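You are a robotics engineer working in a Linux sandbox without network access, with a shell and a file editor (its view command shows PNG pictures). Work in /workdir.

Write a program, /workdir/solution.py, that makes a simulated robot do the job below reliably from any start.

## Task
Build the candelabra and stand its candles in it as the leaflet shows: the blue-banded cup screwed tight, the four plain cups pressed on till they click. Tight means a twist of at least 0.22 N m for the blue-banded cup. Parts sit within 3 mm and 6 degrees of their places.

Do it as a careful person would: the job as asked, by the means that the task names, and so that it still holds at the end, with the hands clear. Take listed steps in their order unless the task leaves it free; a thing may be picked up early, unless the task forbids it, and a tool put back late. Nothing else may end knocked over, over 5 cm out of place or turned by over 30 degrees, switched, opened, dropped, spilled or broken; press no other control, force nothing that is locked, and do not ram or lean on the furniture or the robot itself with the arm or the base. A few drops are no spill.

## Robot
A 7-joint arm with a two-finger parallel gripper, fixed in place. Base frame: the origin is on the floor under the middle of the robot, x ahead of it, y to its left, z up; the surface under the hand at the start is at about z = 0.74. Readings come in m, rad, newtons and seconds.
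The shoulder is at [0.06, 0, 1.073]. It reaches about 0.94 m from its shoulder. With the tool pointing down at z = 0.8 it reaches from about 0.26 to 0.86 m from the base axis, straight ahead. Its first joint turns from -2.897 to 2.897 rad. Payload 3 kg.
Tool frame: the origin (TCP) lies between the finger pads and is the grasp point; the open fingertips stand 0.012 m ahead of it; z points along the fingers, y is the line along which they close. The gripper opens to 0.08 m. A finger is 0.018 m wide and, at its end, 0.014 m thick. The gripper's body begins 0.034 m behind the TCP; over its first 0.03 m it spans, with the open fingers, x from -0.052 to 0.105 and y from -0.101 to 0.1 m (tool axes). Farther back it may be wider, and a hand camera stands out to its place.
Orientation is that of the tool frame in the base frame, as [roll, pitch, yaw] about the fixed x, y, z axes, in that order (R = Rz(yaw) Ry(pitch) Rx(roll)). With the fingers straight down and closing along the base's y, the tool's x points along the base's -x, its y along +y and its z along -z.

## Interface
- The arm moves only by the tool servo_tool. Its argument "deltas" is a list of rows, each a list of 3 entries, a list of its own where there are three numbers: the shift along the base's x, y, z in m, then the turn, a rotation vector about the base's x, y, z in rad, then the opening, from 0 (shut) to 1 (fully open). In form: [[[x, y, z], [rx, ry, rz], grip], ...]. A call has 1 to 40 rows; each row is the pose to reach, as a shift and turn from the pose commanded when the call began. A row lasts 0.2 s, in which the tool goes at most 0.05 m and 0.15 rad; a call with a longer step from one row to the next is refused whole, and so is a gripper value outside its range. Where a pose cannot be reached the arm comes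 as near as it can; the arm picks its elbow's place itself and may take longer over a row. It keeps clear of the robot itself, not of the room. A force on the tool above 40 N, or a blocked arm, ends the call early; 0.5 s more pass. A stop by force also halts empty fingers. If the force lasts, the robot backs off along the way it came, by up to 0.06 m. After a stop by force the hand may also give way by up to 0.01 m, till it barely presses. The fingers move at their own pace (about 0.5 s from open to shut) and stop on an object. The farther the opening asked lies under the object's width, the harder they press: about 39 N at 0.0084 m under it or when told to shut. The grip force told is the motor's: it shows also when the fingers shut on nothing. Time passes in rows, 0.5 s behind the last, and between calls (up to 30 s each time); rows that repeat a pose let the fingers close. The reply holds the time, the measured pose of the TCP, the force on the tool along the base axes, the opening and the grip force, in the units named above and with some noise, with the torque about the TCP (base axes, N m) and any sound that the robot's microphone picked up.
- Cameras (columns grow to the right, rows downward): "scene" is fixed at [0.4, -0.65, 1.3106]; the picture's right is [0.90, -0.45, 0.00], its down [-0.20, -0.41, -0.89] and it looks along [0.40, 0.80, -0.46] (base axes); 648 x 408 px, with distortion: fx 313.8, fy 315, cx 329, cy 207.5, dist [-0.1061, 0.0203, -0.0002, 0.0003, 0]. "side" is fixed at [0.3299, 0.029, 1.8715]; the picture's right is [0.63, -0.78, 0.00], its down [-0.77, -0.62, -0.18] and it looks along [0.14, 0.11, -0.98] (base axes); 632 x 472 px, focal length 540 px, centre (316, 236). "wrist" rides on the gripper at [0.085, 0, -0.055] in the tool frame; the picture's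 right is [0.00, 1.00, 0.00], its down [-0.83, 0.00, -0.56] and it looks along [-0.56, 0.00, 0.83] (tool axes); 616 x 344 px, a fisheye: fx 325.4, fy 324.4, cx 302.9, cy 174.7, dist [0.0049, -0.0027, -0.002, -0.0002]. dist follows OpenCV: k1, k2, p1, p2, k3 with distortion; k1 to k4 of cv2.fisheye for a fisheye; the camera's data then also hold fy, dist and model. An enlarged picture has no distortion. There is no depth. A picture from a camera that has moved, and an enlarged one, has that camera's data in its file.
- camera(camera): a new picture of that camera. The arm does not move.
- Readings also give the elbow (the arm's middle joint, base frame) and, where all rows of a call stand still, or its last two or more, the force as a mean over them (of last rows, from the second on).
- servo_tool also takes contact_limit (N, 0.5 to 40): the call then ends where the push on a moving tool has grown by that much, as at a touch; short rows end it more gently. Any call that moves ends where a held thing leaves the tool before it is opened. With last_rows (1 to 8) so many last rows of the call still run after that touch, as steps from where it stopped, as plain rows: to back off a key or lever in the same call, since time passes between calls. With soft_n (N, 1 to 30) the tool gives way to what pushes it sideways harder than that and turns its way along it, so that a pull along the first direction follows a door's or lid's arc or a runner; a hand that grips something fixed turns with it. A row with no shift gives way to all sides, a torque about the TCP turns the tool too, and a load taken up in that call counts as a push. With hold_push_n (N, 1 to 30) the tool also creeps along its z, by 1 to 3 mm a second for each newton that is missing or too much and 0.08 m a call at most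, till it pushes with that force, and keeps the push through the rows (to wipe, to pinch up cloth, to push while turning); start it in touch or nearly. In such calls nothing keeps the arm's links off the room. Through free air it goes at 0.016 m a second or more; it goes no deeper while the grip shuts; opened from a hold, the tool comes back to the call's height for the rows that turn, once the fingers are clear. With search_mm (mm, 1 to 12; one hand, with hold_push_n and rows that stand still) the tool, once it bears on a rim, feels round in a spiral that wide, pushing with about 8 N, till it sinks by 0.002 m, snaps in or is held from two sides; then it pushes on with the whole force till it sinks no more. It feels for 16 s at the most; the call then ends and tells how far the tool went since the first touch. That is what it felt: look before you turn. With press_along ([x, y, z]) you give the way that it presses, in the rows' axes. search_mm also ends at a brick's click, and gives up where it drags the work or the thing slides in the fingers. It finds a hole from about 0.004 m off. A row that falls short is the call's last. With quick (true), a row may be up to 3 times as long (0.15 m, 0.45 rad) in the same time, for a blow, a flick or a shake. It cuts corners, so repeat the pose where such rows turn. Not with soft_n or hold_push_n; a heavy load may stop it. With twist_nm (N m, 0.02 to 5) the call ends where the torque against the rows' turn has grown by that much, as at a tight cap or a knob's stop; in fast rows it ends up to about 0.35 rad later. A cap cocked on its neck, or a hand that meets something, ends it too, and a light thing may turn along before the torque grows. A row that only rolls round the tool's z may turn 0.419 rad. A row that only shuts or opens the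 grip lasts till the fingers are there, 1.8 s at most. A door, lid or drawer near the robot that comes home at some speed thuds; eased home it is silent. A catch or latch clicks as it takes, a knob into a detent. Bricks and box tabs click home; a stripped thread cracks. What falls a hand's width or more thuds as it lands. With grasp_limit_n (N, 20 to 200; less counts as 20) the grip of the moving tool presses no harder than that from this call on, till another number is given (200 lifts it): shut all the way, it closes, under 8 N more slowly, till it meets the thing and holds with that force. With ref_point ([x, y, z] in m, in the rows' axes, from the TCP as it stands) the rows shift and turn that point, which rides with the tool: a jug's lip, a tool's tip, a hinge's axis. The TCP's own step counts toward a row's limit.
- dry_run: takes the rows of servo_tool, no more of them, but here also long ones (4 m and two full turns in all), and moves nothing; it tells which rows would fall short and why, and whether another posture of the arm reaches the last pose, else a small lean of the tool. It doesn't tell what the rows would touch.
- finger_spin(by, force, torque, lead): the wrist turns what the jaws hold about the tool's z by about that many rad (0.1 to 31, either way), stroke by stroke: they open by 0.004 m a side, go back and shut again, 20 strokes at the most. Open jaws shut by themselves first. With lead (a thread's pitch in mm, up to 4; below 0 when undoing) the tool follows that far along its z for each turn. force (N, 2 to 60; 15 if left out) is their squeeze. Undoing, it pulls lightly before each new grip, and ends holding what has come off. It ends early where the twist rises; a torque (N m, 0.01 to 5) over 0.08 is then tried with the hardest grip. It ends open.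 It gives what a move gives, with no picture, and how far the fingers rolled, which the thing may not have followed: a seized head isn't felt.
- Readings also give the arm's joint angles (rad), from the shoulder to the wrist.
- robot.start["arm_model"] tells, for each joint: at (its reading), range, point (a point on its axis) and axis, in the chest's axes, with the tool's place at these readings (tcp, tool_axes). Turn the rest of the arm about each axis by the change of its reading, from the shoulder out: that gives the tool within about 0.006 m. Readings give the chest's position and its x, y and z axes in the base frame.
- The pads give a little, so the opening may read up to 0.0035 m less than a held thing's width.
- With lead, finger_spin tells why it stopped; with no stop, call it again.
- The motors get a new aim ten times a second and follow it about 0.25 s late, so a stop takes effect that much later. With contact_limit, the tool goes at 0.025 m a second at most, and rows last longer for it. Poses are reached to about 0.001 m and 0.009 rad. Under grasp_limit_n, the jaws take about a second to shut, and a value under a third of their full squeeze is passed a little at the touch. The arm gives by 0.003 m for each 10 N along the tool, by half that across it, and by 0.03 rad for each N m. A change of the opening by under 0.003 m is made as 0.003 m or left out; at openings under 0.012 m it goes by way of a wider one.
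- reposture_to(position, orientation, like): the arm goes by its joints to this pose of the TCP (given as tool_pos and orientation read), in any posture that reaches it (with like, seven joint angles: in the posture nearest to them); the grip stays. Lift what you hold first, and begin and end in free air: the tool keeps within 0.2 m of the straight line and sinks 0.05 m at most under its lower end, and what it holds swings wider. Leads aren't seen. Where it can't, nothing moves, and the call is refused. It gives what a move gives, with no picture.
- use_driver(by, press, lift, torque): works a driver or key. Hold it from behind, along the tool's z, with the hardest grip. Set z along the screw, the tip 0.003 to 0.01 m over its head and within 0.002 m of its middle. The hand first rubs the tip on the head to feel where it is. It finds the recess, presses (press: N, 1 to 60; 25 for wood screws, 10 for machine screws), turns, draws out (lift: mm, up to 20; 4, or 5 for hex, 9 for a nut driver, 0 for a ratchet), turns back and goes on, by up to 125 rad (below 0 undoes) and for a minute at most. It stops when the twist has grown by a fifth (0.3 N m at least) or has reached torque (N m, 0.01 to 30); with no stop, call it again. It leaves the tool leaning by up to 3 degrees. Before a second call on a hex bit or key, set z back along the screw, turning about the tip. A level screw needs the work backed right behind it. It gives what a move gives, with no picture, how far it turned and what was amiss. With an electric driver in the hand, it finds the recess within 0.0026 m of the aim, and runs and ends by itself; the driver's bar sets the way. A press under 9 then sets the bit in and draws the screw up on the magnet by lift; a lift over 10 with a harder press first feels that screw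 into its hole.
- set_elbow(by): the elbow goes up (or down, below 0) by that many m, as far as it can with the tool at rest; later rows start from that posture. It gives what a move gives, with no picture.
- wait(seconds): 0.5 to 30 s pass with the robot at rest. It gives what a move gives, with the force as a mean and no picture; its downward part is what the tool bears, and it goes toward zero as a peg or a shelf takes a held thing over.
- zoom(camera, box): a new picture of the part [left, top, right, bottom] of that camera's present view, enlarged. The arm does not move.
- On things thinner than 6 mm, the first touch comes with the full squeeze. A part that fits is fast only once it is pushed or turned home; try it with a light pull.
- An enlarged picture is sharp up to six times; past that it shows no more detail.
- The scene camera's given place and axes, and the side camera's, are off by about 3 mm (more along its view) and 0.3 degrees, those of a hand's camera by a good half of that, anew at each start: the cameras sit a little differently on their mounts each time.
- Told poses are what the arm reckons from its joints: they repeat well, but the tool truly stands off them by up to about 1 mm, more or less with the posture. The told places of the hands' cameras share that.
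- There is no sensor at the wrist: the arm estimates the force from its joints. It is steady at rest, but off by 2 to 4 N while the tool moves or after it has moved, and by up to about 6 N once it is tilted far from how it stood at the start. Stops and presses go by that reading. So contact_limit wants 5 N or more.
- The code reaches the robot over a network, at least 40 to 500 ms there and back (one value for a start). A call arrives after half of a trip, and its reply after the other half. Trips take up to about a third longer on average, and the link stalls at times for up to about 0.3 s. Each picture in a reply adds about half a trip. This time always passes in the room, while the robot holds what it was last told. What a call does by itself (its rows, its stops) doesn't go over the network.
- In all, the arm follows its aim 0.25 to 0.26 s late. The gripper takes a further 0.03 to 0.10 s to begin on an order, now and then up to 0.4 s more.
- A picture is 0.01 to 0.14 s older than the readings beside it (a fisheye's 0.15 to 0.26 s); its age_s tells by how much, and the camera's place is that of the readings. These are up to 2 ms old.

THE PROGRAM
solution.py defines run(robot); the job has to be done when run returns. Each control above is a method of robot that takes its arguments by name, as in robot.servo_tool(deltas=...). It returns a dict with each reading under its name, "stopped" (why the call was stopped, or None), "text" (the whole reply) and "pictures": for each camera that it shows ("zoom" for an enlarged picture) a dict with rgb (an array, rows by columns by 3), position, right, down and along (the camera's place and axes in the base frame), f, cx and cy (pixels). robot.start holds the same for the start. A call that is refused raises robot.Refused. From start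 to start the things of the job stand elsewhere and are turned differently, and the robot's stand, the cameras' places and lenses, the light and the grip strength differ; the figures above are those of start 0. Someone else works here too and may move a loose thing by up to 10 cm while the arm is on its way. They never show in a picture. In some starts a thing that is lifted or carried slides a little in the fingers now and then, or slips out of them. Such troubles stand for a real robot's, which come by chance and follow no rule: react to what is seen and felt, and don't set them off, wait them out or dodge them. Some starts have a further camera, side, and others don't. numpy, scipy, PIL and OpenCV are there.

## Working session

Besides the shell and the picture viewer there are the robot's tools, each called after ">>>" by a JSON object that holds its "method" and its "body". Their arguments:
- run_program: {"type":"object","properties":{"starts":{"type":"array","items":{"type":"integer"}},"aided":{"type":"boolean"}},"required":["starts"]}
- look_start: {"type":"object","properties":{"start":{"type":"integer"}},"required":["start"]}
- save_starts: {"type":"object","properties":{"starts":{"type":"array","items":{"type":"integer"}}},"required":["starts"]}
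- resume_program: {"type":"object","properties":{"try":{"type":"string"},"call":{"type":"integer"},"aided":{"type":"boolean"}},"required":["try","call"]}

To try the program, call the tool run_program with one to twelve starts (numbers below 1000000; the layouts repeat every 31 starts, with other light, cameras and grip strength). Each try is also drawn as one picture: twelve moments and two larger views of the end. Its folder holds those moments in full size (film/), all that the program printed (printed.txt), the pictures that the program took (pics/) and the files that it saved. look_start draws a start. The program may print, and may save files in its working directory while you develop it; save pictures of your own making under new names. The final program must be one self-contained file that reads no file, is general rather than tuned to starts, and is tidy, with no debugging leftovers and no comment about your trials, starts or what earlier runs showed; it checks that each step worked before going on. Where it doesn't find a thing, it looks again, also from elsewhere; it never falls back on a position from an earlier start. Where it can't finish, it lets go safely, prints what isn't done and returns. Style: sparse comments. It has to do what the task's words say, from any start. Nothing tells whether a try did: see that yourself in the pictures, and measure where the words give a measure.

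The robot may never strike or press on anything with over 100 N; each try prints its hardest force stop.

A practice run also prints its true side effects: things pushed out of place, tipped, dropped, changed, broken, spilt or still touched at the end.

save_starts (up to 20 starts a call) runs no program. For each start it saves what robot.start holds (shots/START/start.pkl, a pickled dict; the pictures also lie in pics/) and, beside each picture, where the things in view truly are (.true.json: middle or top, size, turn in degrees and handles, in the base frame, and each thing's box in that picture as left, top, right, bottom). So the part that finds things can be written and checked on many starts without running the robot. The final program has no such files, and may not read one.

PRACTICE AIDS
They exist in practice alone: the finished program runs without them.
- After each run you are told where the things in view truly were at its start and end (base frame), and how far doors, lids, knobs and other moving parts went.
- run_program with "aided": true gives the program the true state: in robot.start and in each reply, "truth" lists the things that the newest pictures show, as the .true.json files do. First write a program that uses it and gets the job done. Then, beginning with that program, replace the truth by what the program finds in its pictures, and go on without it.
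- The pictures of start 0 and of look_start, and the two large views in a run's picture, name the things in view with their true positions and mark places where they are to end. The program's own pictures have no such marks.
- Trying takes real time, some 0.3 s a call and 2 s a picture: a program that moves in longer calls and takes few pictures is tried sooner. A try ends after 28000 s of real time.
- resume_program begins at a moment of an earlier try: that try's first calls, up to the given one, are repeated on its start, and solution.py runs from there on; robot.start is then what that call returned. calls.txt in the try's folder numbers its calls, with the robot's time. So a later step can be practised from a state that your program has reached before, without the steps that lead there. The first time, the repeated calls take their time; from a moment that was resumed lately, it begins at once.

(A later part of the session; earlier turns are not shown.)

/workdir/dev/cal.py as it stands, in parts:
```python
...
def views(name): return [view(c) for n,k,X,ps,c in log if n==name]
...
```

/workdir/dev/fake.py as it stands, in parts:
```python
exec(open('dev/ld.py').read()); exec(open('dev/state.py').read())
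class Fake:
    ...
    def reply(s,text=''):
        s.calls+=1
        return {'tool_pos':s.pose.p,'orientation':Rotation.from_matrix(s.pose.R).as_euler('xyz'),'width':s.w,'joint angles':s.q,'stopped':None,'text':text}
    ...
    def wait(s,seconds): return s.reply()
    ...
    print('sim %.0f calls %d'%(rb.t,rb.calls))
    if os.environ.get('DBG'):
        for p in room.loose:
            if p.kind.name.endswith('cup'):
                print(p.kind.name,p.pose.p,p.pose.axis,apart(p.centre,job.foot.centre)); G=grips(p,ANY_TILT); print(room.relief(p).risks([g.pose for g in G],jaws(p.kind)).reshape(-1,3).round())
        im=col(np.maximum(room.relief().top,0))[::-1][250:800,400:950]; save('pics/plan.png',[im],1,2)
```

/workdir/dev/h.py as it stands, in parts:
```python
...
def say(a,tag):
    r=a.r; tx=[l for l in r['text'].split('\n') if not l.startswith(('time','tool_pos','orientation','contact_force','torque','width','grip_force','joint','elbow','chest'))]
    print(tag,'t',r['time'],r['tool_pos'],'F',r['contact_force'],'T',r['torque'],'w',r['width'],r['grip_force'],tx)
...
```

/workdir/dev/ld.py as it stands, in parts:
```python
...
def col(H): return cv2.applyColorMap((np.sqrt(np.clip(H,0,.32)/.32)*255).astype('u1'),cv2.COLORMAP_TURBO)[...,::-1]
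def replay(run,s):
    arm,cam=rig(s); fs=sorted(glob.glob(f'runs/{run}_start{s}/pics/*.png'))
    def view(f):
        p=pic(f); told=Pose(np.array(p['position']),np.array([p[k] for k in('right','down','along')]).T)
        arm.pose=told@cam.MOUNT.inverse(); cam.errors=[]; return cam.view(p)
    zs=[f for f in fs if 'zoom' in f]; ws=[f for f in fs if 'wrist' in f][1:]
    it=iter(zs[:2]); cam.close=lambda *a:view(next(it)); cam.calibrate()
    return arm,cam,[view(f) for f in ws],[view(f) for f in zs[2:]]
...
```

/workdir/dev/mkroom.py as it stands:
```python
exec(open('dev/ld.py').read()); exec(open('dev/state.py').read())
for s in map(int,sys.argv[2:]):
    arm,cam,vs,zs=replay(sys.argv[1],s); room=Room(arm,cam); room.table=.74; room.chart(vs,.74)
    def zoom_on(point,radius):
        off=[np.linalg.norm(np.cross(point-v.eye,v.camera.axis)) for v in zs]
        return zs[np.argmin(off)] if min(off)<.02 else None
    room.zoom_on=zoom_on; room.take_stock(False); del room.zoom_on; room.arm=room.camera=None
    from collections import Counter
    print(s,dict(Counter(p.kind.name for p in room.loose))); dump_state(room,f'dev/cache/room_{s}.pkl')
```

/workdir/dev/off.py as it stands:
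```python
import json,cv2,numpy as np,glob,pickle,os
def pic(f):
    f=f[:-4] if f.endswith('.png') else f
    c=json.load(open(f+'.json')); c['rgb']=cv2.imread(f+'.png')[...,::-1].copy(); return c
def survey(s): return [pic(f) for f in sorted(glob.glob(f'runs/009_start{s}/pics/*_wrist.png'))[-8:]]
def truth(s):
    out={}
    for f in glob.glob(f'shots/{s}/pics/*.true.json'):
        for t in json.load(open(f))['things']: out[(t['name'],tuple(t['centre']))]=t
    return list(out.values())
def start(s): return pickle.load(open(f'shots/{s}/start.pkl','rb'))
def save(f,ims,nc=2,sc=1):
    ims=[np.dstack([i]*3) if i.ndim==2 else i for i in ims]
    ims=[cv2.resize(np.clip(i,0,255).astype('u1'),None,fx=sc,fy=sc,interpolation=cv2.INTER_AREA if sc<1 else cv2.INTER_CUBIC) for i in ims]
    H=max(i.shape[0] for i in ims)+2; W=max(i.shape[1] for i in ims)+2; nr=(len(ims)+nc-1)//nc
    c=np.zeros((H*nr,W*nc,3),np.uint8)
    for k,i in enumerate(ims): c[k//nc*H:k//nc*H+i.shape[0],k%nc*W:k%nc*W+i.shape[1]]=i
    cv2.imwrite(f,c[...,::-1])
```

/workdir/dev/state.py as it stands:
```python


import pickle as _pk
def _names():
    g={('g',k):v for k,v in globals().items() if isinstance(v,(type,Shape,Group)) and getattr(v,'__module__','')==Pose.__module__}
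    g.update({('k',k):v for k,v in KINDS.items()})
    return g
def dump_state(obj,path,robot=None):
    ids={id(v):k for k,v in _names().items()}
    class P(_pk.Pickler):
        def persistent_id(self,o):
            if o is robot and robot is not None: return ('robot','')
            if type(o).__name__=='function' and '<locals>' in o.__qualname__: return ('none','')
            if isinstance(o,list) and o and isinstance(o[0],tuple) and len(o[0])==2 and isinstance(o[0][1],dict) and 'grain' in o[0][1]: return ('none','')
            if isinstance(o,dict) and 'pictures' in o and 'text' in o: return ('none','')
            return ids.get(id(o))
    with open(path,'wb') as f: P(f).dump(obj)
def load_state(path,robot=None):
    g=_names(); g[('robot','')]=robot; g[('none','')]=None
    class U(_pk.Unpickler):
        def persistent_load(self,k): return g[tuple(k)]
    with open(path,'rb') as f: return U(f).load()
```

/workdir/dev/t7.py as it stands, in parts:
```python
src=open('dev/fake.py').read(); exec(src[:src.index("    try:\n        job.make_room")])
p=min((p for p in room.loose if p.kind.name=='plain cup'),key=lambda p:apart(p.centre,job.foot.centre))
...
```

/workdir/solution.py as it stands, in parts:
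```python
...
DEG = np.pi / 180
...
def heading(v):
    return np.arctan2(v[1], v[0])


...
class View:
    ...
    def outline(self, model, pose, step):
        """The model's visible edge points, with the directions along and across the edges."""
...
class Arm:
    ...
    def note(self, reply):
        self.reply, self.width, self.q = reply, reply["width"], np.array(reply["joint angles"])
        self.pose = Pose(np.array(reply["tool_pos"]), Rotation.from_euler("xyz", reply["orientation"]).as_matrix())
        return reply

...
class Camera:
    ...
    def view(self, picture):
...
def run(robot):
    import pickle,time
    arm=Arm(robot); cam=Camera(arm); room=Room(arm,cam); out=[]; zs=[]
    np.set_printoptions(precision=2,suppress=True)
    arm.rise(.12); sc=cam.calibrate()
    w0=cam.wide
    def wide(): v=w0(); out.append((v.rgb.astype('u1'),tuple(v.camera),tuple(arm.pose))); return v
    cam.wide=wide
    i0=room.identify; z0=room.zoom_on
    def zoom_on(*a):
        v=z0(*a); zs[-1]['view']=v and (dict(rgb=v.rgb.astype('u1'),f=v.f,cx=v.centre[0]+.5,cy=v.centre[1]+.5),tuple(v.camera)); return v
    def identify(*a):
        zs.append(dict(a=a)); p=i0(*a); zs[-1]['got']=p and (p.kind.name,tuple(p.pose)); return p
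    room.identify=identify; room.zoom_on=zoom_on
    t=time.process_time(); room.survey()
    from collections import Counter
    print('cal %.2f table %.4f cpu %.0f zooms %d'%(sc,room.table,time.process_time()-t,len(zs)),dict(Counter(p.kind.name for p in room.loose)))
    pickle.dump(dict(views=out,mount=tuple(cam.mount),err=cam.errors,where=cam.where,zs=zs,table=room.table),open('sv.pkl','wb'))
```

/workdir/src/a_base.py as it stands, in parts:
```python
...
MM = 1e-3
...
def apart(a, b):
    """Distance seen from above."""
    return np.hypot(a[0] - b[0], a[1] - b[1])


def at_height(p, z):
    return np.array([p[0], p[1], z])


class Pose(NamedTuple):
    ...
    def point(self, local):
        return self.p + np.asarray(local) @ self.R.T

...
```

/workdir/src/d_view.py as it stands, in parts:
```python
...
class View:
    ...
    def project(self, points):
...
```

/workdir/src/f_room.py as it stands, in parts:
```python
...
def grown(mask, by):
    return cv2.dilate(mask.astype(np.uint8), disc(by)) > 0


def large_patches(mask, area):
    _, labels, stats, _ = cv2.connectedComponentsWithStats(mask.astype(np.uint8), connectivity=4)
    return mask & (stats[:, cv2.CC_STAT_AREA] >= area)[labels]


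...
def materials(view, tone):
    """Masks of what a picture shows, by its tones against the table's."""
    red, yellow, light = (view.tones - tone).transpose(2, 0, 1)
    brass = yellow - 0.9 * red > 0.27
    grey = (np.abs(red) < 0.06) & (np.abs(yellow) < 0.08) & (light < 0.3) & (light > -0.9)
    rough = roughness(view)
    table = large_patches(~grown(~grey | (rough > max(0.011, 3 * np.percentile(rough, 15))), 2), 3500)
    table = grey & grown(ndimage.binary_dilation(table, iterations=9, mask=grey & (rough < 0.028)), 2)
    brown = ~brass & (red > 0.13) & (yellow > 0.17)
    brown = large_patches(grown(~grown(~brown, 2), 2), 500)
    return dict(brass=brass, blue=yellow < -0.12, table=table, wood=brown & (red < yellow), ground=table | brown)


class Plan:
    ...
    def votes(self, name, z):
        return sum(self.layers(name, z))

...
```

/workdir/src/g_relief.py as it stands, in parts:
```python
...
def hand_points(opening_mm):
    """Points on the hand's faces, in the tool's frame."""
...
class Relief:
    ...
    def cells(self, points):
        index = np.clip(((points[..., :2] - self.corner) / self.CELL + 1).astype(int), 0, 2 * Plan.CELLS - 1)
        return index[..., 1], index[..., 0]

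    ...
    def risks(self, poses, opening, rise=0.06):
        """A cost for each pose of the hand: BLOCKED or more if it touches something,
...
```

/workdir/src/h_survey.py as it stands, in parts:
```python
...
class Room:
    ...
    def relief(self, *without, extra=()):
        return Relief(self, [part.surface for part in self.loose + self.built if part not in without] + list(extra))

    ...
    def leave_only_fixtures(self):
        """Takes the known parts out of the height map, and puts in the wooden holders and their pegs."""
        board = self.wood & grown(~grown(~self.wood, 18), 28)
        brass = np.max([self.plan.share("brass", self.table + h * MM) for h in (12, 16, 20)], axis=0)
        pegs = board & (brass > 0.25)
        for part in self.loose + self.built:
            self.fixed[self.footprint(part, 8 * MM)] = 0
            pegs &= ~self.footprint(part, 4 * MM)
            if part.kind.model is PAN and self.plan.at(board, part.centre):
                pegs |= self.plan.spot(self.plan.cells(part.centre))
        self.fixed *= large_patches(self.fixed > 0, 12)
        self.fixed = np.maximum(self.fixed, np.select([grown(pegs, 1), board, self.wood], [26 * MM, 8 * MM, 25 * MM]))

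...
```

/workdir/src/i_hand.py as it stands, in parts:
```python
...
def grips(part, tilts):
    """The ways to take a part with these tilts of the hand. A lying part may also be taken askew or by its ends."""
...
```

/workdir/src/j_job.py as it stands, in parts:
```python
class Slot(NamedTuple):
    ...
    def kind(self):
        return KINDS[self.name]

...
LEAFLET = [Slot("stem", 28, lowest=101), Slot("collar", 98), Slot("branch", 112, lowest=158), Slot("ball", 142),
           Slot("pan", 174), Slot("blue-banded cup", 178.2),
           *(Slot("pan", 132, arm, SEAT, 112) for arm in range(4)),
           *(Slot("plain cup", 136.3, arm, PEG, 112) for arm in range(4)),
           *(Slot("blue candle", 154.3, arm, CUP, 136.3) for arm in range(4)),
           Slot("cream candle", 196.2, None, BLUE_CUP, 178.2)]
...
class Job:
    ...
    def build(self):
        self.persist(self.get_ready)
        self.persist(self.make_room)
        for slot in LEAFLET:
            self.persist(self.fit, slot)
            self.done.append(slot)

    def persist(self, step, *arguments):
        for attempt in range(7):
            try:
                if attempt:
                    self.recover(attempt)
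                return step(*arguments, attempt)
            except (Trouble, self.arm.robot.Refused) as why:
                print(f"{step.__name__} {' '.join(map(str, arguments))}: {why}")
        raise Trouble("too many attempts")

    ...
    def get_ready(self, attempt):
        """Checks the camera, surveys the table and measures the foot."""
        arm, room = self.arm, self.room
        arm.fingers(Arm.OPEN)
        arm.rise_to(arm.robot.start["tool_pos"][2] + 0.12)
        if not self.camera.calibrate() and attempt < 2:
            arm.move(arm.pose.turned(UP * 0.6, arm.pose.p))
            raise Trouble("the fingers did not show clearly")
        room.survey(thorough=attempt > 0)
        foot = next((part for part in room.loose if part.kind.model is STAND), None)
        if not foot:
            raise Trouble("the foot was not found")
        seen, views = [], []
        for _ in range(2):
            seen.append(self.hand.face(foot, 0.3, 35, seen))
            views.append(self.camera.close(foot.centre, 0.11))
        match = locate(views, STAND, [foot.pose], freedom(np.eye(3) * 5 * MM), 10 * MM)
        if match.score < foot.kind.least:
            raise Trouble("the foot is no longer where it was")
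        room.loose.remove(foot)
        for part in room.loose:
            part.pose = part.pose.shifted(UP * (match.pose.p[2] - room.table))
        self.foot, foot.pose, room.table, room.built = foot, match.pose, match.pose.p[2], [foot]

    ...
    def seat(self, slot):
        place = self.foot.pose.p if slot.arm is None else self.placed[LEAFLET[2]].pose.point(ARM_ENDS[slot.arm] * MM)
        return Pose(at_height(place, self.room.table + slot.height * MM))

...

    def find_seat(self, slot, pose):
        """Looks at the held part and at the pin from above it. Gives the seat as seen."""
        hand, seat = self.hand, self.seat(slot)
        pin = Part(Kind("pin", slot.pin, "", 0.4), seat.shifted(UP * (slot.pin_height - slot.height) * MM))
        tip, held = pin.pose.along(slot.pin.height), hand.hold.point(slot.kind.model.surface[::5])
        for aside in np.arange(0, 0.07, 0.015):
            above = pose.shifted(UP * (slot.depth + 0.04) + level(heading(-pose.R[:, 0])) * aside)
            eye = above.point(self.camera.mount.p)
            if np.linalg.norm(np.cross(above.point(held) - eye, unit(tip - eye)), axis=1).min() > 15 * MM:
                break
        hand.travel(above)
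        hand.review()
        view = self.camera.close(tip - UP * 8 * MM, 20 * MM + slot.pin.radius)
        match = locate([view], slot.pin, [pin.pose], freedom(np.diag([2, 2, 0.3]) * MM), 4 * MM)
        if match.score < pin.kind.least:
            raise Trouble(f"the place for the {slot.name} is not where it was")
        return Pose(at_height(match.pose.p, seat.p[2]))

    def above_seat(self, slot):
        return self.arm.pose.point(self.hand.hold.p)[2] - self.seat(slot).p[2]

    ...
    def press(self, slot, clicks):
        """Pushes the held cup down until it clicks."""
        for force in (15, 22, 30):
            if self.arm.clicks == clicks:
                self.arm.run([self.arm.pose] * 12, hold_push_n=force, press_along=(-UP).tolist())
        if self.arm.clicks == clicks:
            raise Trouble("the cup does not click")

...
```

View /workdir/pics/plan.png

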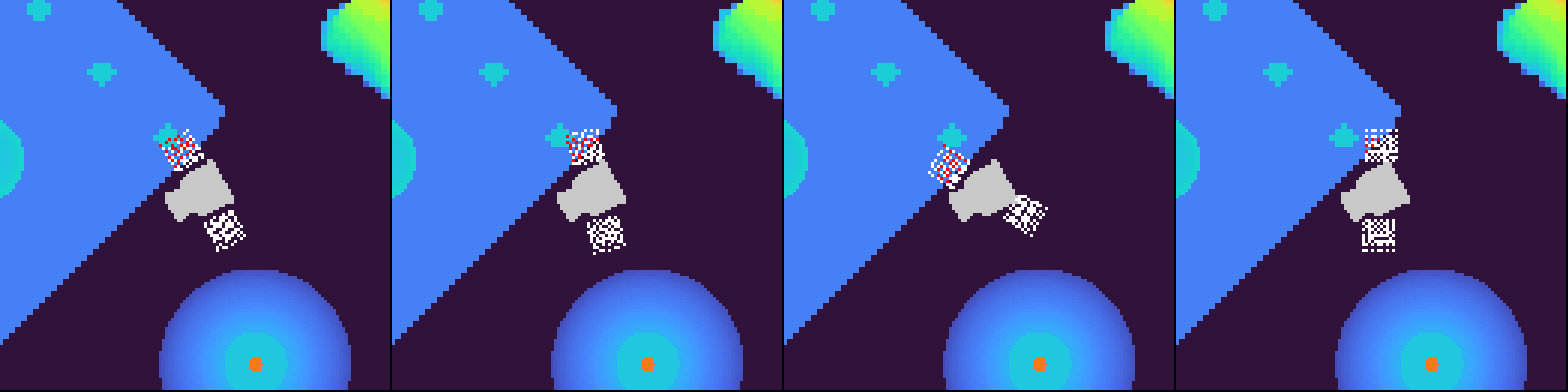

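```bash
cd /workdir && python - <<'E'
s=open('dev/fake.py').read(); s=s[:s.index("    if os.environ.get('DBG')")]
s+='''    if os.environ.get('DBG'):
        ims=[]
        for p in room.loose:
            if p.kind.name.endswith('cup'):
                G=grips(p,ANY_TILT); rel=room.relief(p); R=rel.risks([g.pose for g in G],[g.opening for g in G]); print(p.kind.name,p.pose.p,p.pose.axis); print(R.reshape(-1,3).round().T)
                for i in np.argsort(R)[:4]:
                    g=G[i]; im=col(np.maximum(rel.top,0)).copy(); H=g.pose.point(hand_points(round(g.opening/MM))); c=rel.cells(H); bad=H[:,2]<rel.maps[0][c]
                    im[rel.cells(p.surface)]=(200,200,200); low=H[:,2]<.775; im[c[0][low],c[1][low]]=(255,255,255); im[c[0][bad],c[1][bad]]=(255,0,0)
                    r,k=rel.cells(p.centre); ims.append(cv2.resize(im[r-65:r+65,k-65:k+65][::-1],None,fx=3,fy=3,interpolation=0))
        if ims: save('pics/plan.png',ims,4)
'''
open('dev/fake.py','w').write(s)
E
DBG=1 python dev/fake.py 1 | tail -5
```

```text
sim 471 calls 252
plain cup [0.18 0.62 0.75] [-0.4  -0.92  0.04]
[[139. 149. 123. 161. 180. 138. 137. 158. 116. 166. 102. 138. 140. 160. 119. 167.  95.]
 [138. 147. 123. 159. 176. 137. 136. 155. 115. 160. 102. 137. 139. 158. 118. 161.  94.]
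 [138. 147. 123. 158. 171. 137. 136. 153. 114. 157. 102. 137. 137. 156. 116. 157.  93.]]
```

View /workdir/pics/plan.png

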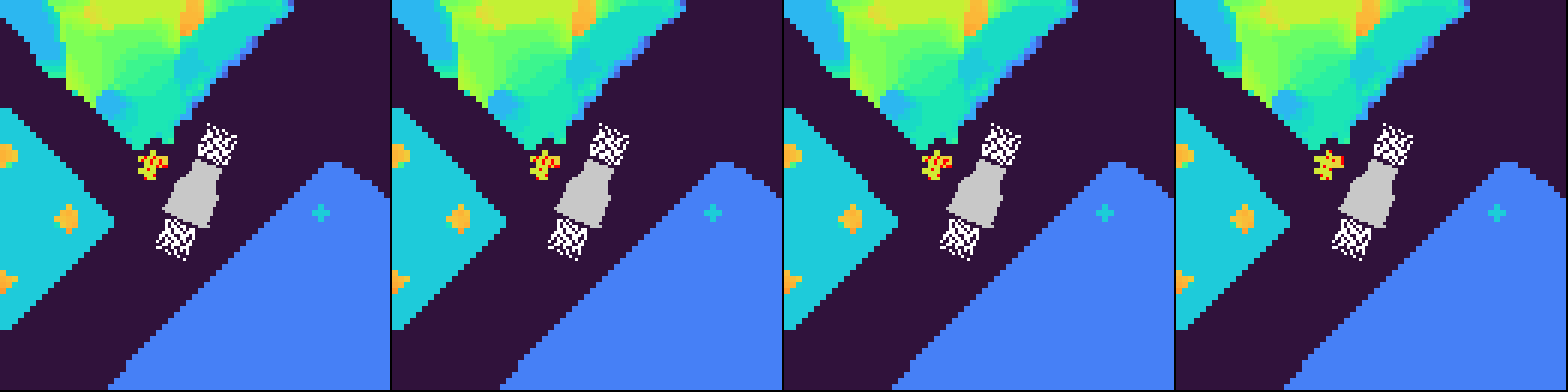

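```bash
cd /workdir && cat > dev/t8.py <<'E'
exec(open('dev/ld.py').read())
arm,cam,vs,zs=replay('025',1); p=np.array([.145,.622,.76]); ims=[]
vs2=sorted(vs,key=lambda v:apart(v.eye,p))[:8]
for v in vs2:
    u,w=map(int,v.project(p)); im=cv2.getRectSubPix(v.rgb,(130,130),(u,w)); im=cv2.resize(im,None,fx=3,fy=3,interpolation=cv2.INTER_CUBIC)
    for h in (0,.05,.1):
        a,b=v.project(at_height(p,.74+h)); cv2.circle(im,(int((a-u+65)*3),int((b-w+65)*3)),3,(255,0,0),-1)
    ims.append(im)
save('pics/plan.png',ims,4)
E
python dev/t8.py
```

```text
(no output)
```

View /workdir/pics/plan.png

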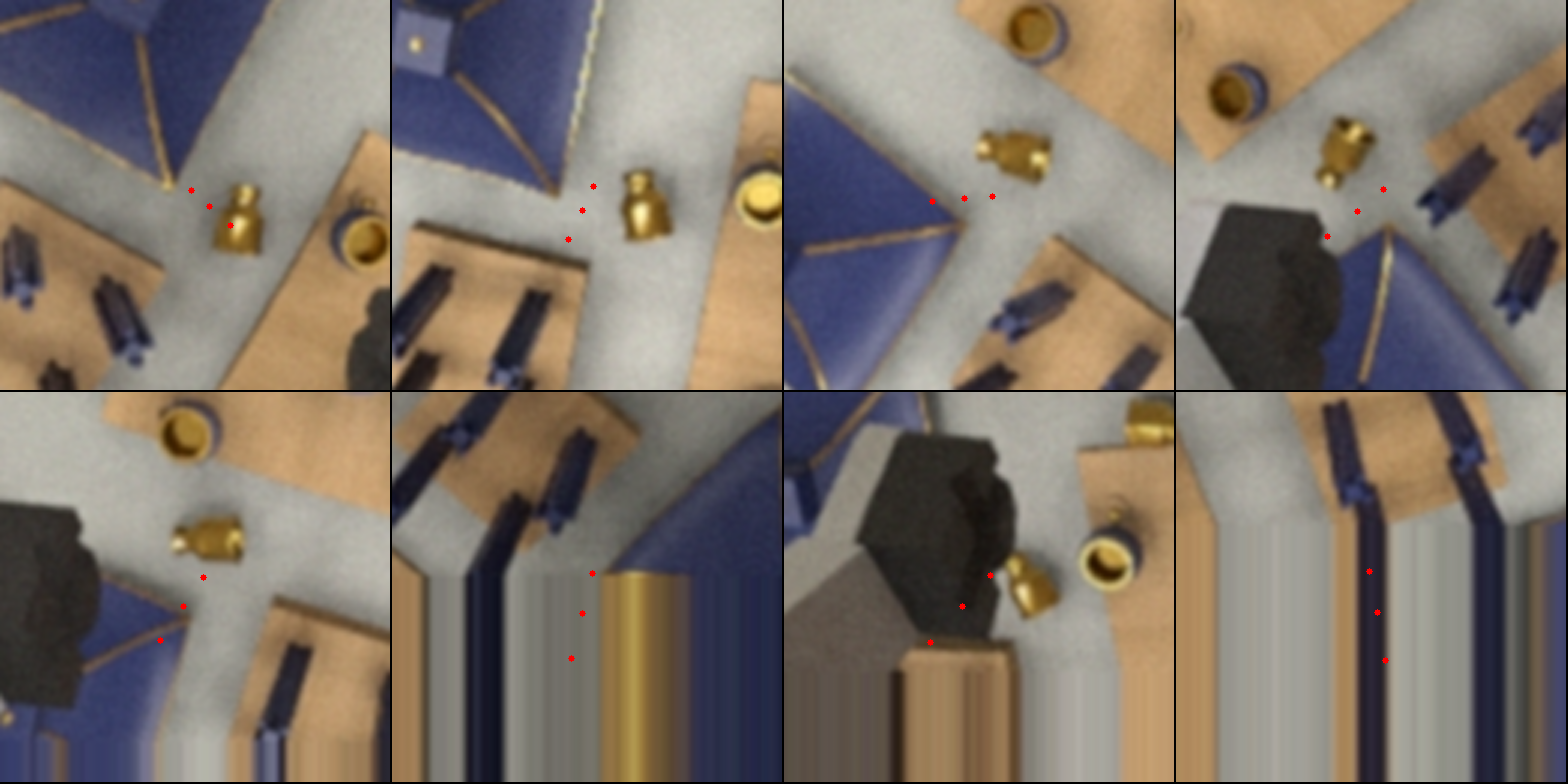

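```bash
cd /workdir && python - <<'E'
def sub(f,a,b,n=1):
    s=open(f).read(); assert a in s,(f,a); open(f,'w').write(s.replace(a,b,n))
sub('src/f_room.py','''    table = grey & grown(ndimage.binary_dilation(table, iterations=9, mask=grey & (rough < 0.028)), 2)''','''    plain = grey & (rough < 0.028)
    table = grey & grown(ndimage.binary_dilation(table, iterations=9, mask=plain), 2)''')
sub('src/f_room.py','''    return dict(brass=brass, blue=yellow < -0.12, table=table, wood=brown & (red < yellow), ground=table | brown)''','''    return dict(brass=brass, plain=plain, table=table, wood=brown & (red < yellow), ground=table | brown)''')
sub('src/h_survey.py','''        self.fixed *= large_patches(self.fixed > 0, 12)
''','''        pale = self.wood | grown(~grown(self.fixed < 0.12, 5), 25)
        empty = (self.plan.votes("plain", self.table + 8 * MM) > 1) | (self.plan.votes("plain", self.table + 30 * MM) > 1) & (self.fixed > 50 * MM) & (self.plan.votes("plain", self.table) > 0)
        self.fixed *= large_patches((self.fixed > 0) & (pale | ~empty), 8)
''')
sub('src/h_survey.py',''' | (self.plan.votes("plain", self.table + 30 * MM) > 1) & (self.fixed > 50 * MM) & (self.plan.votes("plain", self.table) > 0)''','')
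E
(python dev/mkroom.py 025 0 1 & python dev/mkroom.py 025 2 3; wait) >/dev/null
cat > dev/t9.py <<'E'
exec(open('dev/ld.py').read()); exec(open('dev/state.py').read()); ims=[]
for s in map(int,sys.argv[1:]):
    room=load_state(f'dev/cache/room_{s}.pkl'); im=col(room.fixed).copy(); im[(room.fixed==0)&room.top]=110
    for p in room.loose: im[room.plan.cells(p.surface)]=255
    ims.append(im[130:500,190:510][::-1])
save('pics/plan.png',ims,4,1.25)
E
python dev/t9.py 0 1 2 3
```

```text
(no output)
```

View /workdir/pics/plan.png

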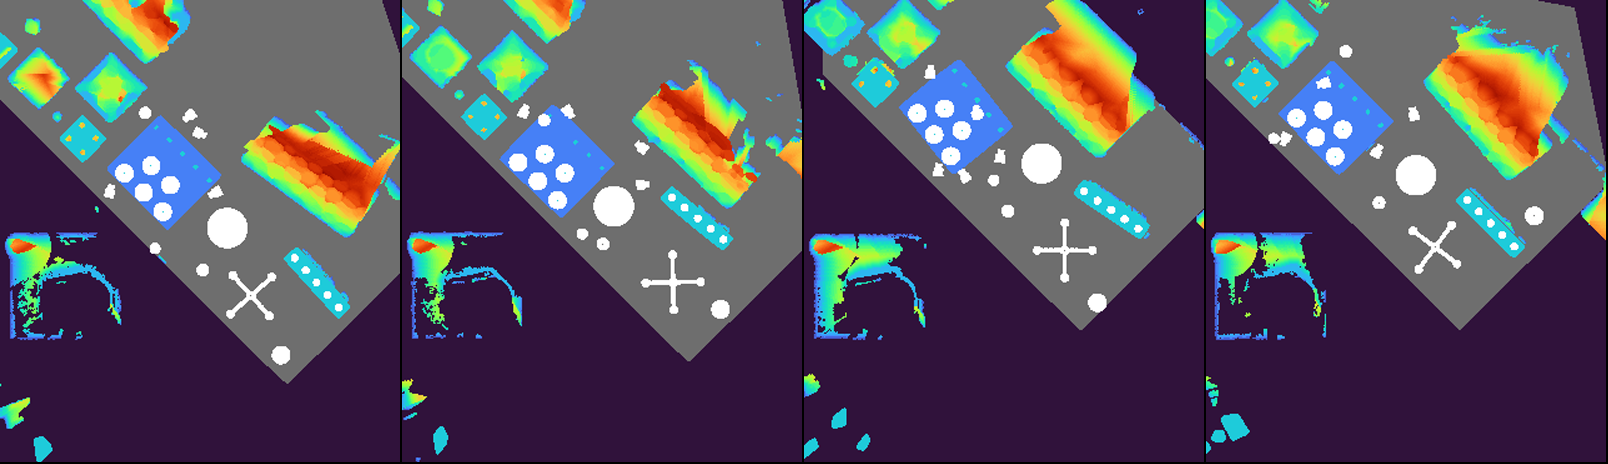

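```bash
cd /workdir && cat > dev/dbg.py <<'E'


exec(open('/workdir/dev/state.py').read())
import os,time,traceback
_run=run
def run(robot):
    global refine
    np.set_printoptions(precision=1,suppress=True,linewidth=200)
    LOG=open('log.txt','w'); S=dict(n=0,t=0,k=0,truth=[]); os.makedirs('fits',exist_ok=True)
    def log(*a): print('[%d t%.0f]'%(S['n'],S['t']),*a,file=LOG,flush=True)
    class Proxy:
        start=robot.start; Refused=robot.Refused
        def __getattr__(s,name):
            def call(**k):
                S['n']+=1
                try: r=getattr(robot,name)(**k)
                except robot.Refused as e: log('REFUSED',name,str(e)[:200]); raise
                S['t']=r.get('time',S['t']); S['truth']=r.get('truth') or S['truth']
                odd=[l for l in r['text'].split('\n') if not l.startswith(('time','tool_pos','orient','contact_f','torque','width','grip_f','joint a','elbow','chest','mean f','truth')) and l.strip()]
                if name not in('camera','zoom') and (r['stopped'] or odd or 'hold_push_n' in k): log('  <%s>'%name,' | '.join(odd)[:260],'F',np.array(r['contact_force']),'z%.1f w%.1f'%(r['tool_pos'][2]*1e3-740,r['width']*1e3))
                return r
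            return call
    proxy=Proxy()
    def P(p): return '(%.1f %.1f %.1f) lean %.1f@%.0f'%(*(p.p*1e3-[0,0,740]),p.lean/DEG,heading(p.axis)/DEG)
    def H(p): return '(%.1f %.1f %.1f) f%.0f t%.0f'%(*(p.p*1e3-[0,0,740]),heading(-p.R[:,0])/DEG,np.arcsin(-p.R[2,0])/DEG)
    def snap(tag,view,model,pose,score):
        k=400/max(view.rgb.shape[:2]); im=cv2.resize(np.clip(view.rgb,0,255).astype('u1'),None,fx=k,fy=k,interpolation=cv2.INTER_AREA)
        for a,b in zip(*view.project(view.outline(model,pose,1.2*MM)[0])): cv2.circle(im,(int((a+.5)*k),int((b+.5)*k)),0,(255,0,0),-1)
        cv2.putText(im,'%d %s %.2f'%(S['n'],tag,score),(3,16),0,.55,(0,0,0),3); cv2.putText(im,'%d %s %.2f'%(S['n'],tag,score),(3,16),0,.55,(0,255,0),1)
        cv2.imwrite('fits/%04d_%s.jpg'%(S['n'],tag),im[...,::-1])
    fits=[]; r0=refine
    def refine(views,model,pose,*a):
        m=r0(views,model,pose,*a); fits.append((m.score,views[0],model,m.pose)); del fits[:-12]; return m
    def wrap_(cls,name,before=None,after=None,fit=False):
        f=getattr(cls,name)
        def g(self,*a,**k):
            pre=before(self,*a) if before else None
            if fit: fits.clear()
            try: r=f(self,*a,**k)
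            except Exception as e:
                if fit and fits: b=max(fits,key=lambda x:x[0]); snap(name+'FAIL',*b[1:],b[0]); log(name,'failed; best %.2f'%b[0])
                raise
            b=None
            if fit and fits:
                b=max([x for x in fits if x[1] is fits[-1][1]],key=lambda x:x[0]); snap(name,*b[1:],b[0])
            if after: after(self,r,pre,b and b[0],*a)
            return r
        g.__name__=name; setattr(cls,name,g)
    wrap_(Hand,'sight',lambda s,part,*a:part.pose,lambda s,r,pre,sc,part,*a:log('sight',part.kind.name,'%.2f'%(sc or 0),r and P(r),r and (r.p-pre.p)*1e3),True)
    wrap_(Hand,'review',lambda s:s.hold,lambda s,r,pre,sc:log('review %.2f'%sc,'d',(s.hold.p-pre.p)*1e3,'turn',np.cross(pre.axis,s.hold.axis)/DEG,'w%.1f'%(s.arm.width*1e3)),True)
    wrap_(Job,'find_seat',None,lambda s,r,pre,sc,slot,*a:log('seat %.2f'%sc,P(r),(r.p-s.seat(slot).p)*1e3),True)
    wrap_(Hand,'grasp',None,lambda s,r,pre,sc,part,*a:log('GRASP',part.kind.name,H(s.arm.pose),'w%.1f'%(s.arm.width*1e3),'q',s.arm.q))
    wrap_(Hand,'release',lambda s,*a:log('RELEASE',H(s.arm.pose),'part',P(s.arm.pose@s.hold),'w%.1f'%(s.arm.width*1e3),'q',s.arm.q))
    wrap_(Job,'lower',lambda s,slot:log('lower from',P(s.arm.pose@s.hand.hold)),lambda s,r,pre,sc,slot:log('lowered',r,'%.1f'%(s.above_seat(slot)*1e3),P(s.arm.pose@s.hand.hold),'F',np.array(s.arm.reply['contact_force'])))
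    def surveyed(s,*a):
        from collections import Counter
        log('SURVEY table %.4f'%s.table,dict(Counter(p.kind.name for p in s.loose)),'cpu %.0f'%time.process_time())
        for p in s.loose:
            if 'cup' in p.kind.name: log('   ',p.kind.name,P(p.pose))
        im=cv2.applyColorMap((np.sqrt(np.clip(s.fixed,0,.32)/.32)*255).astype('u1'),cv2.COLORMAP_TURBO); im[(s.fixed==0)&s.top]=110
        for p in s.loose+s.built: im[s.plan.cells(p.surface)]=255
        cv2.imwrite('fits/%04d_map.png'%S['n'],im[100:500,120:520][::-1])
    wrap_(Room,'survey',None,surveyed)
    def check(s,r,pre,sc,step,*a):
        log('== done',step.__name__,*a,'table %.4f'%s.room.table); dump_state(s,'state_%04d.pkl'%S['n'],proxy)
    wrap_(Job,'persist',None,check)
    def recover(s,*a): log('RECOVER',a)
    wrap_(Job,'recover',recover)
    import builtins
    def pr(*a): log('PRINT',*a); builtins.print('[%d]'%S['n'],*a)
    globals()['print_']=pr
    try:
        how=open('/workdir/dev/resume.txt').read().split()
        if how:
            job=load_state(how[0],proxy); S['n']=int(how[0][-8:-4]); job.arm.note(proxy.wait(seconds=.5)); job.arm.opening=job.arm.width
            if len(how)>1: exec(open(how[1]).read(),dict(globals(),**locals()))
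            else: resume(job)
        else: _run(proxy)
    except Exception as e:
        log(traceback.format_exc()); builtins.print('STOP',S['n'],repr(e),traceback.format_exc().split('\n')[-5:-2])
def resume(job):
    n=len(job.placed)
    if not n: job.persist(job.make_room)
    for slot in LEAFLET[n:]: job.persist(job.fit,slot); job.done.append(slot)
E
cat > build.sh <<'E'
#!/bin/sh
# ./build.sh = final; ./build.sh d [state [script]] = with debug hooks
cd /workdir
if [ -n "$1" ]; then cat src/*.py | sed 's/\bprint(/print_(/' > solution.py; cat dev/dbg.py >> solution.py; echo $2 $3 > dev/resume.txt; else cat src/*.py > solution.py; fi
python -m py_compile solution.py
E
sed -i 's/for attempt in range(7):/for attempt in range(1):/' src/j_job.py; ./build.sh d
```

```text
(no output)
```

>>> {"method": "run_program", "body": {"starts": [2], "aided": true}}

```text
start 2: the program ran to its end; ended at 428 s after 232 calls; force stops 0; side effects: none; picture: runs/026_start2/film.png
truly, at the start (base frame, m): candelabra foot middle [0.537, 0.437, 0.834], turned -7.0 degrees; china stem middle [0.716, -0.009, 0.775], turned 73.0 degrees; brass collar middle [0.384, 0.384, 0.747], turned 120.0 degrees; four-armed branch middle [0.612, 0.159, 0.765], turned 0.0 degrees; china ball middle [0.429, 0.285, 0.756], turned 168.0 degrees; drip pan middle [0.138, 0.597, 0.765], turned -52.0 degrees; blue taper candle middle [0.76, 0.288, 0.796], turned -35.0 degrees; drip pan middle [0.192, 0.529, 0.765], turned -52.0 degrees; blue taper candle middle [0.803, 0.258, 0.796], turned -35.0 degrees; drip pan middle [0.246, 0.461, 0.765], turned -52.0 degrees; blue taper candle middle [0.847, 0.228, 0.796], turned -35.0 degrees; drip pan middle [0.226, 0.612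, 0.765], turned -52.0 degrees; blue taper candle middle [0.672, 0.348, 0.796], turned -35.0 degrees; drip pan middle [0.281, 0.543, 0.765], turned -52.0 degrees; cream taper candle middle [0.716, 0.318, 0.796], turned -35.0 degrees; plain brass cup middle [0.405, 0.461, 0.754], turned 172.0 degrees
truly, at the end (base frame, m): candelabra foot middle [0.537, 0.437, 0.834], turned -7.0 degrees; china stem middle [0.538, 0.437, 0.803], turned 71.0 degrees; brass collar middle [0.537, 0.438, 0.845], turned 109.0 degrees; four-armed branch middle [0.537, 0.436, 0.861], turned -3.0 degrees; china ball middle [0.429, 0.285, 0.756], turned 177.0 degrees; drip pan middle [0.138, 0.597, 0.765], turned -52.0 degrees; blue taper candle middle [0.76, 0.288, 0.796], turned -35.0 degrees; drip pan middle [0.192, 0.529, 0.765], turned -52.0 degrees; blue taper candle middle [0.803, 0.258, 0.796], turned -35.0 degrees; drip pan middle [0.246, 0.461, 0.765], turned -52.0 degrees; blue taper candle middle [0.847, 0.228, 0.796], turned -35.0 degrees; drip pan middle [0.226, 0.612, 0.765], turned -52.0 degrees; blue taper candle middle [0.672, 0.348, 0.796], turned -35.0 degrees; drip pan middle [0.281, 0.543, 0.765], turned -52.0 degrees; cream taper candle middle [0.716, 0.318, 0.796], turned -35.0 degrees; plain brass cup middle [0.788, 0.136, 0.754], turned -172.0 degrees
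[232] fit ball in the middle: the part slipped out of the fingers
STOP 232 Trouble('too many attempts') ['           ~^^^^^^^^^^^^^', '  File "solution.py", line 1358, in persist', '    raise Trouble("too many attempts")']
```

```bash
cd /workdir && ls && ls runs | tail -5 && ls runs/026_start2 && cat runs/026_start2/log.txt | tail -80 && wc -l src/*.py
```

```text
__pycache__
build.sh
dev
pics
runs
shots
solution.py
src
start0
025_start0
025_start1
025_start2
025_start3
026_start2
calls.txt
film
film.png
fits
log.txt
pics
printed.txt
solution.py
state_0163.pkl
state_0175.pkl
state_0192.pkl
state_0209.pkl
state_0226.pkl
[185 t317] lower from (537.3 437.8 195.6) lean 0.0@139
[186 t320]   <servo_tool> joints allow a turn about the tool's z of: [3.491, -2.967] F [-1.2 -1.  -0.2] z231.9 w51.8
[187 t327]   <servo_tool> joints allow a turn about the tool's z of: [3.316, -3.142] F [0.9 0.2 0.2] z108.0 w51.8
[188 t329]   <servo_tool> joints allow a turn about the tool's z of: [3.316, -3.142] F [-1.1 -0.9 -0.1] z101.2 w51.8
[188 t329] lowered True 24.2 (537.6 437.1 52.7) lean 0.0@139 F [-1.1 -0.9 -0.1]
[188 t329] RELEASE (537.1 438.5 101.2) f103 t-39 part (537.6 437.1 52.7) lean 0.0@139 w51.8 q [ 0.9  0.9 -0.   1.4 -0.5  1.4 -0.7]
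[189 t331]   <servo_tool> joints allow a turn about the tool's z of: [3.316, -3.142] F [-1.1 -0.9  1.4] z101.3 w65.9
[190 t332]   <servo_tool> joints allow a turn about the tool's z of: [3.491, -2.967] F [-0.3 -1.  -0.1] z156.0 w65.9
[191 t337]   <servo_tool> joints allow a turn about the tool's z of: [3.665, -3.142] F [0.9 0.8 2.9] z159.0 w65.9
[192 t337] sight stem 0.69 (537.9 438.2 28.0) lean 0.4@-90 [ 0.7  0.9 -0.4]
[192 t337] == done fit stem in the middle table 0.7405
[193 t344]   <servo_tool> joints allow a turn about the tool's z of: [3.665, -3.142] F [-0.2  0.1  0. ] z73.2 w65.9
[194 t344] sight collar 0.98 (384.0 384.3 0.2) lean 0.5@-94 [-0.2  0.7 -0.4]
[195 t346]   <servo_tool> joints allow a turn about the tool's z of: [3.665, -3.142] F [ 0.3 -0.6  0.6] z72.0 w41.8
[196 t349]   <servo_tool> joints allow a turn about the tool's z of: [3.665, -3.142] F [ 0.4 -1.   2.6] z17.8 w41.8
[197 t351]   <servo_tool> joints allow a turn about the tool's z of: [3.665, -3.142] F [ 0.7 -1.4  2.6] z17.9 w29.2
[197 t351] GRASP collar (383.0 385.5 17.9) f135 t-39 w29.2 q [ 0.9  0.6  0.1  2.1 -1.   0.9 -0.5]
[198 t353]   <servo_tool> joints allow a turn about the tool's z of: [3.665, -3.142] F [ 0.6  0.1 -0.2] z72.8 w29.2
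[199 t357]   <servo_tool> joints allow a turn about the tool's z of: [3.142, -2.618] F [-1.6 -0.6  0.8] z246.5 w29.2
[200 t357] review 1.00 d [-1.1  0.   2.3] turn [-0.1 -2.1 -0.1] w29.2
[201 t357] seat 0.98 (536.8 437.3 98.5) lean 0.0@0 [-0.4 -0.   0. ]
[202 t360]   <servo_tool> joints allow a turn about the tool's z of: [3.142, -2.618] F [-1.1 -0.4  1.2] z215.9 w29.2
[202 t360] lower from (537.4 437.4 196.2) lean 0.0@-86
[203 t363]   <servo_tool> joints allow a turn about the tool's z of: [3.142, -2.793] F [-0.6 -1.4  0.5] z202.8 w29.2
[204 t368]   <servo_tool> joints allow a turn about the tool's z of: [3.84, -2.793] F [-0.6 -1.4  0.6] z123.2 w29.2
[205 t370]   <servo_tool> joints allow a turn about the tool's z of: [3.84, -2.793] F [-1.2 -1.5  5.5] z118.6 w29.2
[205 t370] lowered True 0.4 (537.1 438.2 98.9) lean 0.0@-137 F [-1.2 -1.5  5.5]
[205 t370] RELEASE (534.8 440.6 118.6) f132 t-41 part (537.1 438.2 98.9) lean 0.0@-137 w29.2 q [ 0.9  0.7  0.1  1.7 -0.9  1.1 -0.9]
[206 t372]   <servo_tool> joints allow a turn about the tool's z of: [3.84, -2.793] F [-0.7 -0.4  1.1] z118.6 w42.2
[207 t374]   <servo_tool> joints allow a turn about the tool's z of: [3.142, -2.793] F [-0.8 -1.1  0.7] z171.2 w42.2
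[208 t378]   <servo_tool> joints allow a turn about the tool's z of: [4.189, -2.269] F [ 0.4 -0.4  1.8] z200.3 w42.2
[209 t378] sight collar 0.84 (537.4 438.0 98.3) lean 0.1@178 [ 0.2  0.7 -0.1]
[209 t378] == done fit collar in the middle table 0.7405
[210 t383]   <servo_tool> joints allow a turn about the tool's z of: [4.712, -2.269] F [-0.7  1.4  0.1] z98.8 w42.2
[211 t383] sight branch 0.79 (612.1 159.8 15.7) lean 0.0@0 [ 0.6  0.8 -0.9]
[212 t385]   <servo_tool> joints allow a turn about the tool's z of: [4.712, -2.269] F [ 0.1 -0.7 -0.3] z97.8 w50.3
[213 t389]   <servo_tool> joints allow a turn about the tool's z of: [4.887, -2.269] F [-1.2  0.   1.4] z42.2 w50.3
[214 t390]   <servo_tool> joints allow a turn about the tool's z of: [4.887, -2.269] F [-1.  -0.1  1.2] z42.2 w25.9
[214 t390] GRASP branch (612.0 159.4 42.2) f135 t0 w25.9 q [ 0.2  0.6  0.1  2.1 -0.1  0.5 -2. ]
[215 t392]   <servo_tool> joints allow a turn about the tool's z of: [4.712, -2.269] F [ 0.1 -0.2 -3.3] z97.9 w25.9
[216 t396]   <servo_tool> joints allow a turn about the tool's z of: [3.665, -2.269] F [-1.  -0.5 -2.2] z256.0 w25.9
[217 t396] review 0.83 d [-0.4 -0.  -0. ] turn [0.1 0.2 0. ] w25.9
[218 t396] seat 0.95 (537.3 437.3 112.5) lean 0.0@0 [ 0.1 -0.   0. ]
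[219 t400]   <servo_tool> joints allow a turn about the tool's z of: [4.189, -2.269] F [-0.3  0.1 -2.2] z222.4 w25.9
[219 t400] lower from (536.8 437.6 195.4) lean 0.5@164
[220 t402]   <servo_tool> joints allow a turn about the tool's z of: [4.189, -2.618] F [-0.3  1.2 -2.2] z211.0 w25.9
[221 t406]   <servo_tool> joints allow a turn about the tool's z of: [4.189, -2.618] F [ 0.1  0.3 -1.4] z163.8 w25.9
[222 t408]   <servo_tool> joints allow a turn about the tool's z of: [4.189, -2.618] F [ 0.  -0.2 -1.8] z159.3 w25.9
[222 t408] lowered True 19.8 (537.2 437.0 132.3) lean 0.5@164 F [ 0.  -0.2 -1.8]
[222 t408] RELEASE (537.5 436.6 159.3) f132 t0 part (537.2 437.0 132.3) lean 0.5@164 w25.9 q [ 0.5  0.5  0.2  1.8 -0.2  0.8 -1.5]
[223 t409]   <servo_tool> joints allow a turn about the tool's z of: [4.189, -2.618] F [0.2 1.  1.8] z159.3 w50.0
[224 t411]   <servo_tool> joints allow a turn about the tool's z of: [4.189, -2.618] F [-1.6 -1.2  0.2] z214.2 w50.0
[225 t414]   <servo_tool> joints allow a turn about the tool's z of: [4.189, -2.269] F [-0.2 -0.1  1. ] z282.0 w50.0
[226 t414] sight branch 0.77 (537.7 437.0 111.5) lean 0.2@134 [ 0.4 -0.4 -1. ]
[226 t414] == done fit branch in the middle table 0.7405
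[227 t420]   <servo_tool> joints allow a turn about the tool's z of: [5.061, -2.094] F [-0.2 -0.3  1.5] z75.9 w50.0
[228 t420] sight ball 0.89 (429.5 285.3 1.0) lean 0.3@92 [0.5 0.6 0. ]
[229 t422]   <servo_tool> joints allow a turn about the tool's z of: [5.061, -2.094] F [-0.8 -0.2  1.4] z76.0 w46.6
[230 t425]   <servo_tool> joints allow a turn about the tool's z of: [5.061, -2.269] F [-0.8  0.   1.7] z21.3 w46.6
[231 t427]   <servo_tool> joints allow a turn about the tool's z of: [5.061, -2.269] F [-1.2  0.3  1.6] z21.2 w36.6
[231 t427] GRASP ball (429.6 285.8 21.2) f165 t0 w36.6 q [ 0.4  0.5  0.2  2.5 -0.3  0.2 -2. ]
[232 t428]   <servo_tool> joints allow a turn about the tool's z of: [5.061, -2.269] | stopped in row 5: the held thing left the tool; the commanded pose is now the measured one F [ 0.3 -0.2  2.4] z59.0 w0.0
[232 t428] PRINT fit ball in the middle: the part slipped out of the fingers
[232 t428] Traceback (most recent call last):
  File "solution.py", line 1648, in run
    else: _run(proxy)
          ~~~~^^^^^^^
  File "solution.py", line 1570, in run
    job.build()
    ~~~~~~~~~^^
  File "solution.py", line 1347, in build
    self.persist(self.fit, slot)
    ~~~~~~~~~~~~^^^^^^^^^^^^^^^^
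  File "solution.py", line 1609, in g
    try: r=f(self,*a,**k)
           ~^^^^^^^^^^^^^
  File "solution.py", line 1358, in persist
    raise Trouble("too many attempts")
<run_path>.Trouble: too many attempts

   85 src/a_base.py
   76 src/b_shapes.py
   91 src/c_parts.py
  167 src/d_view.py
  238 src/e_arm.py
  142 src/f_room.py
   69 src/g_relief.py
  191 src/h_survey.py
  241 src/i_hand.py
  270 src/j_job.py
 1570 total
```

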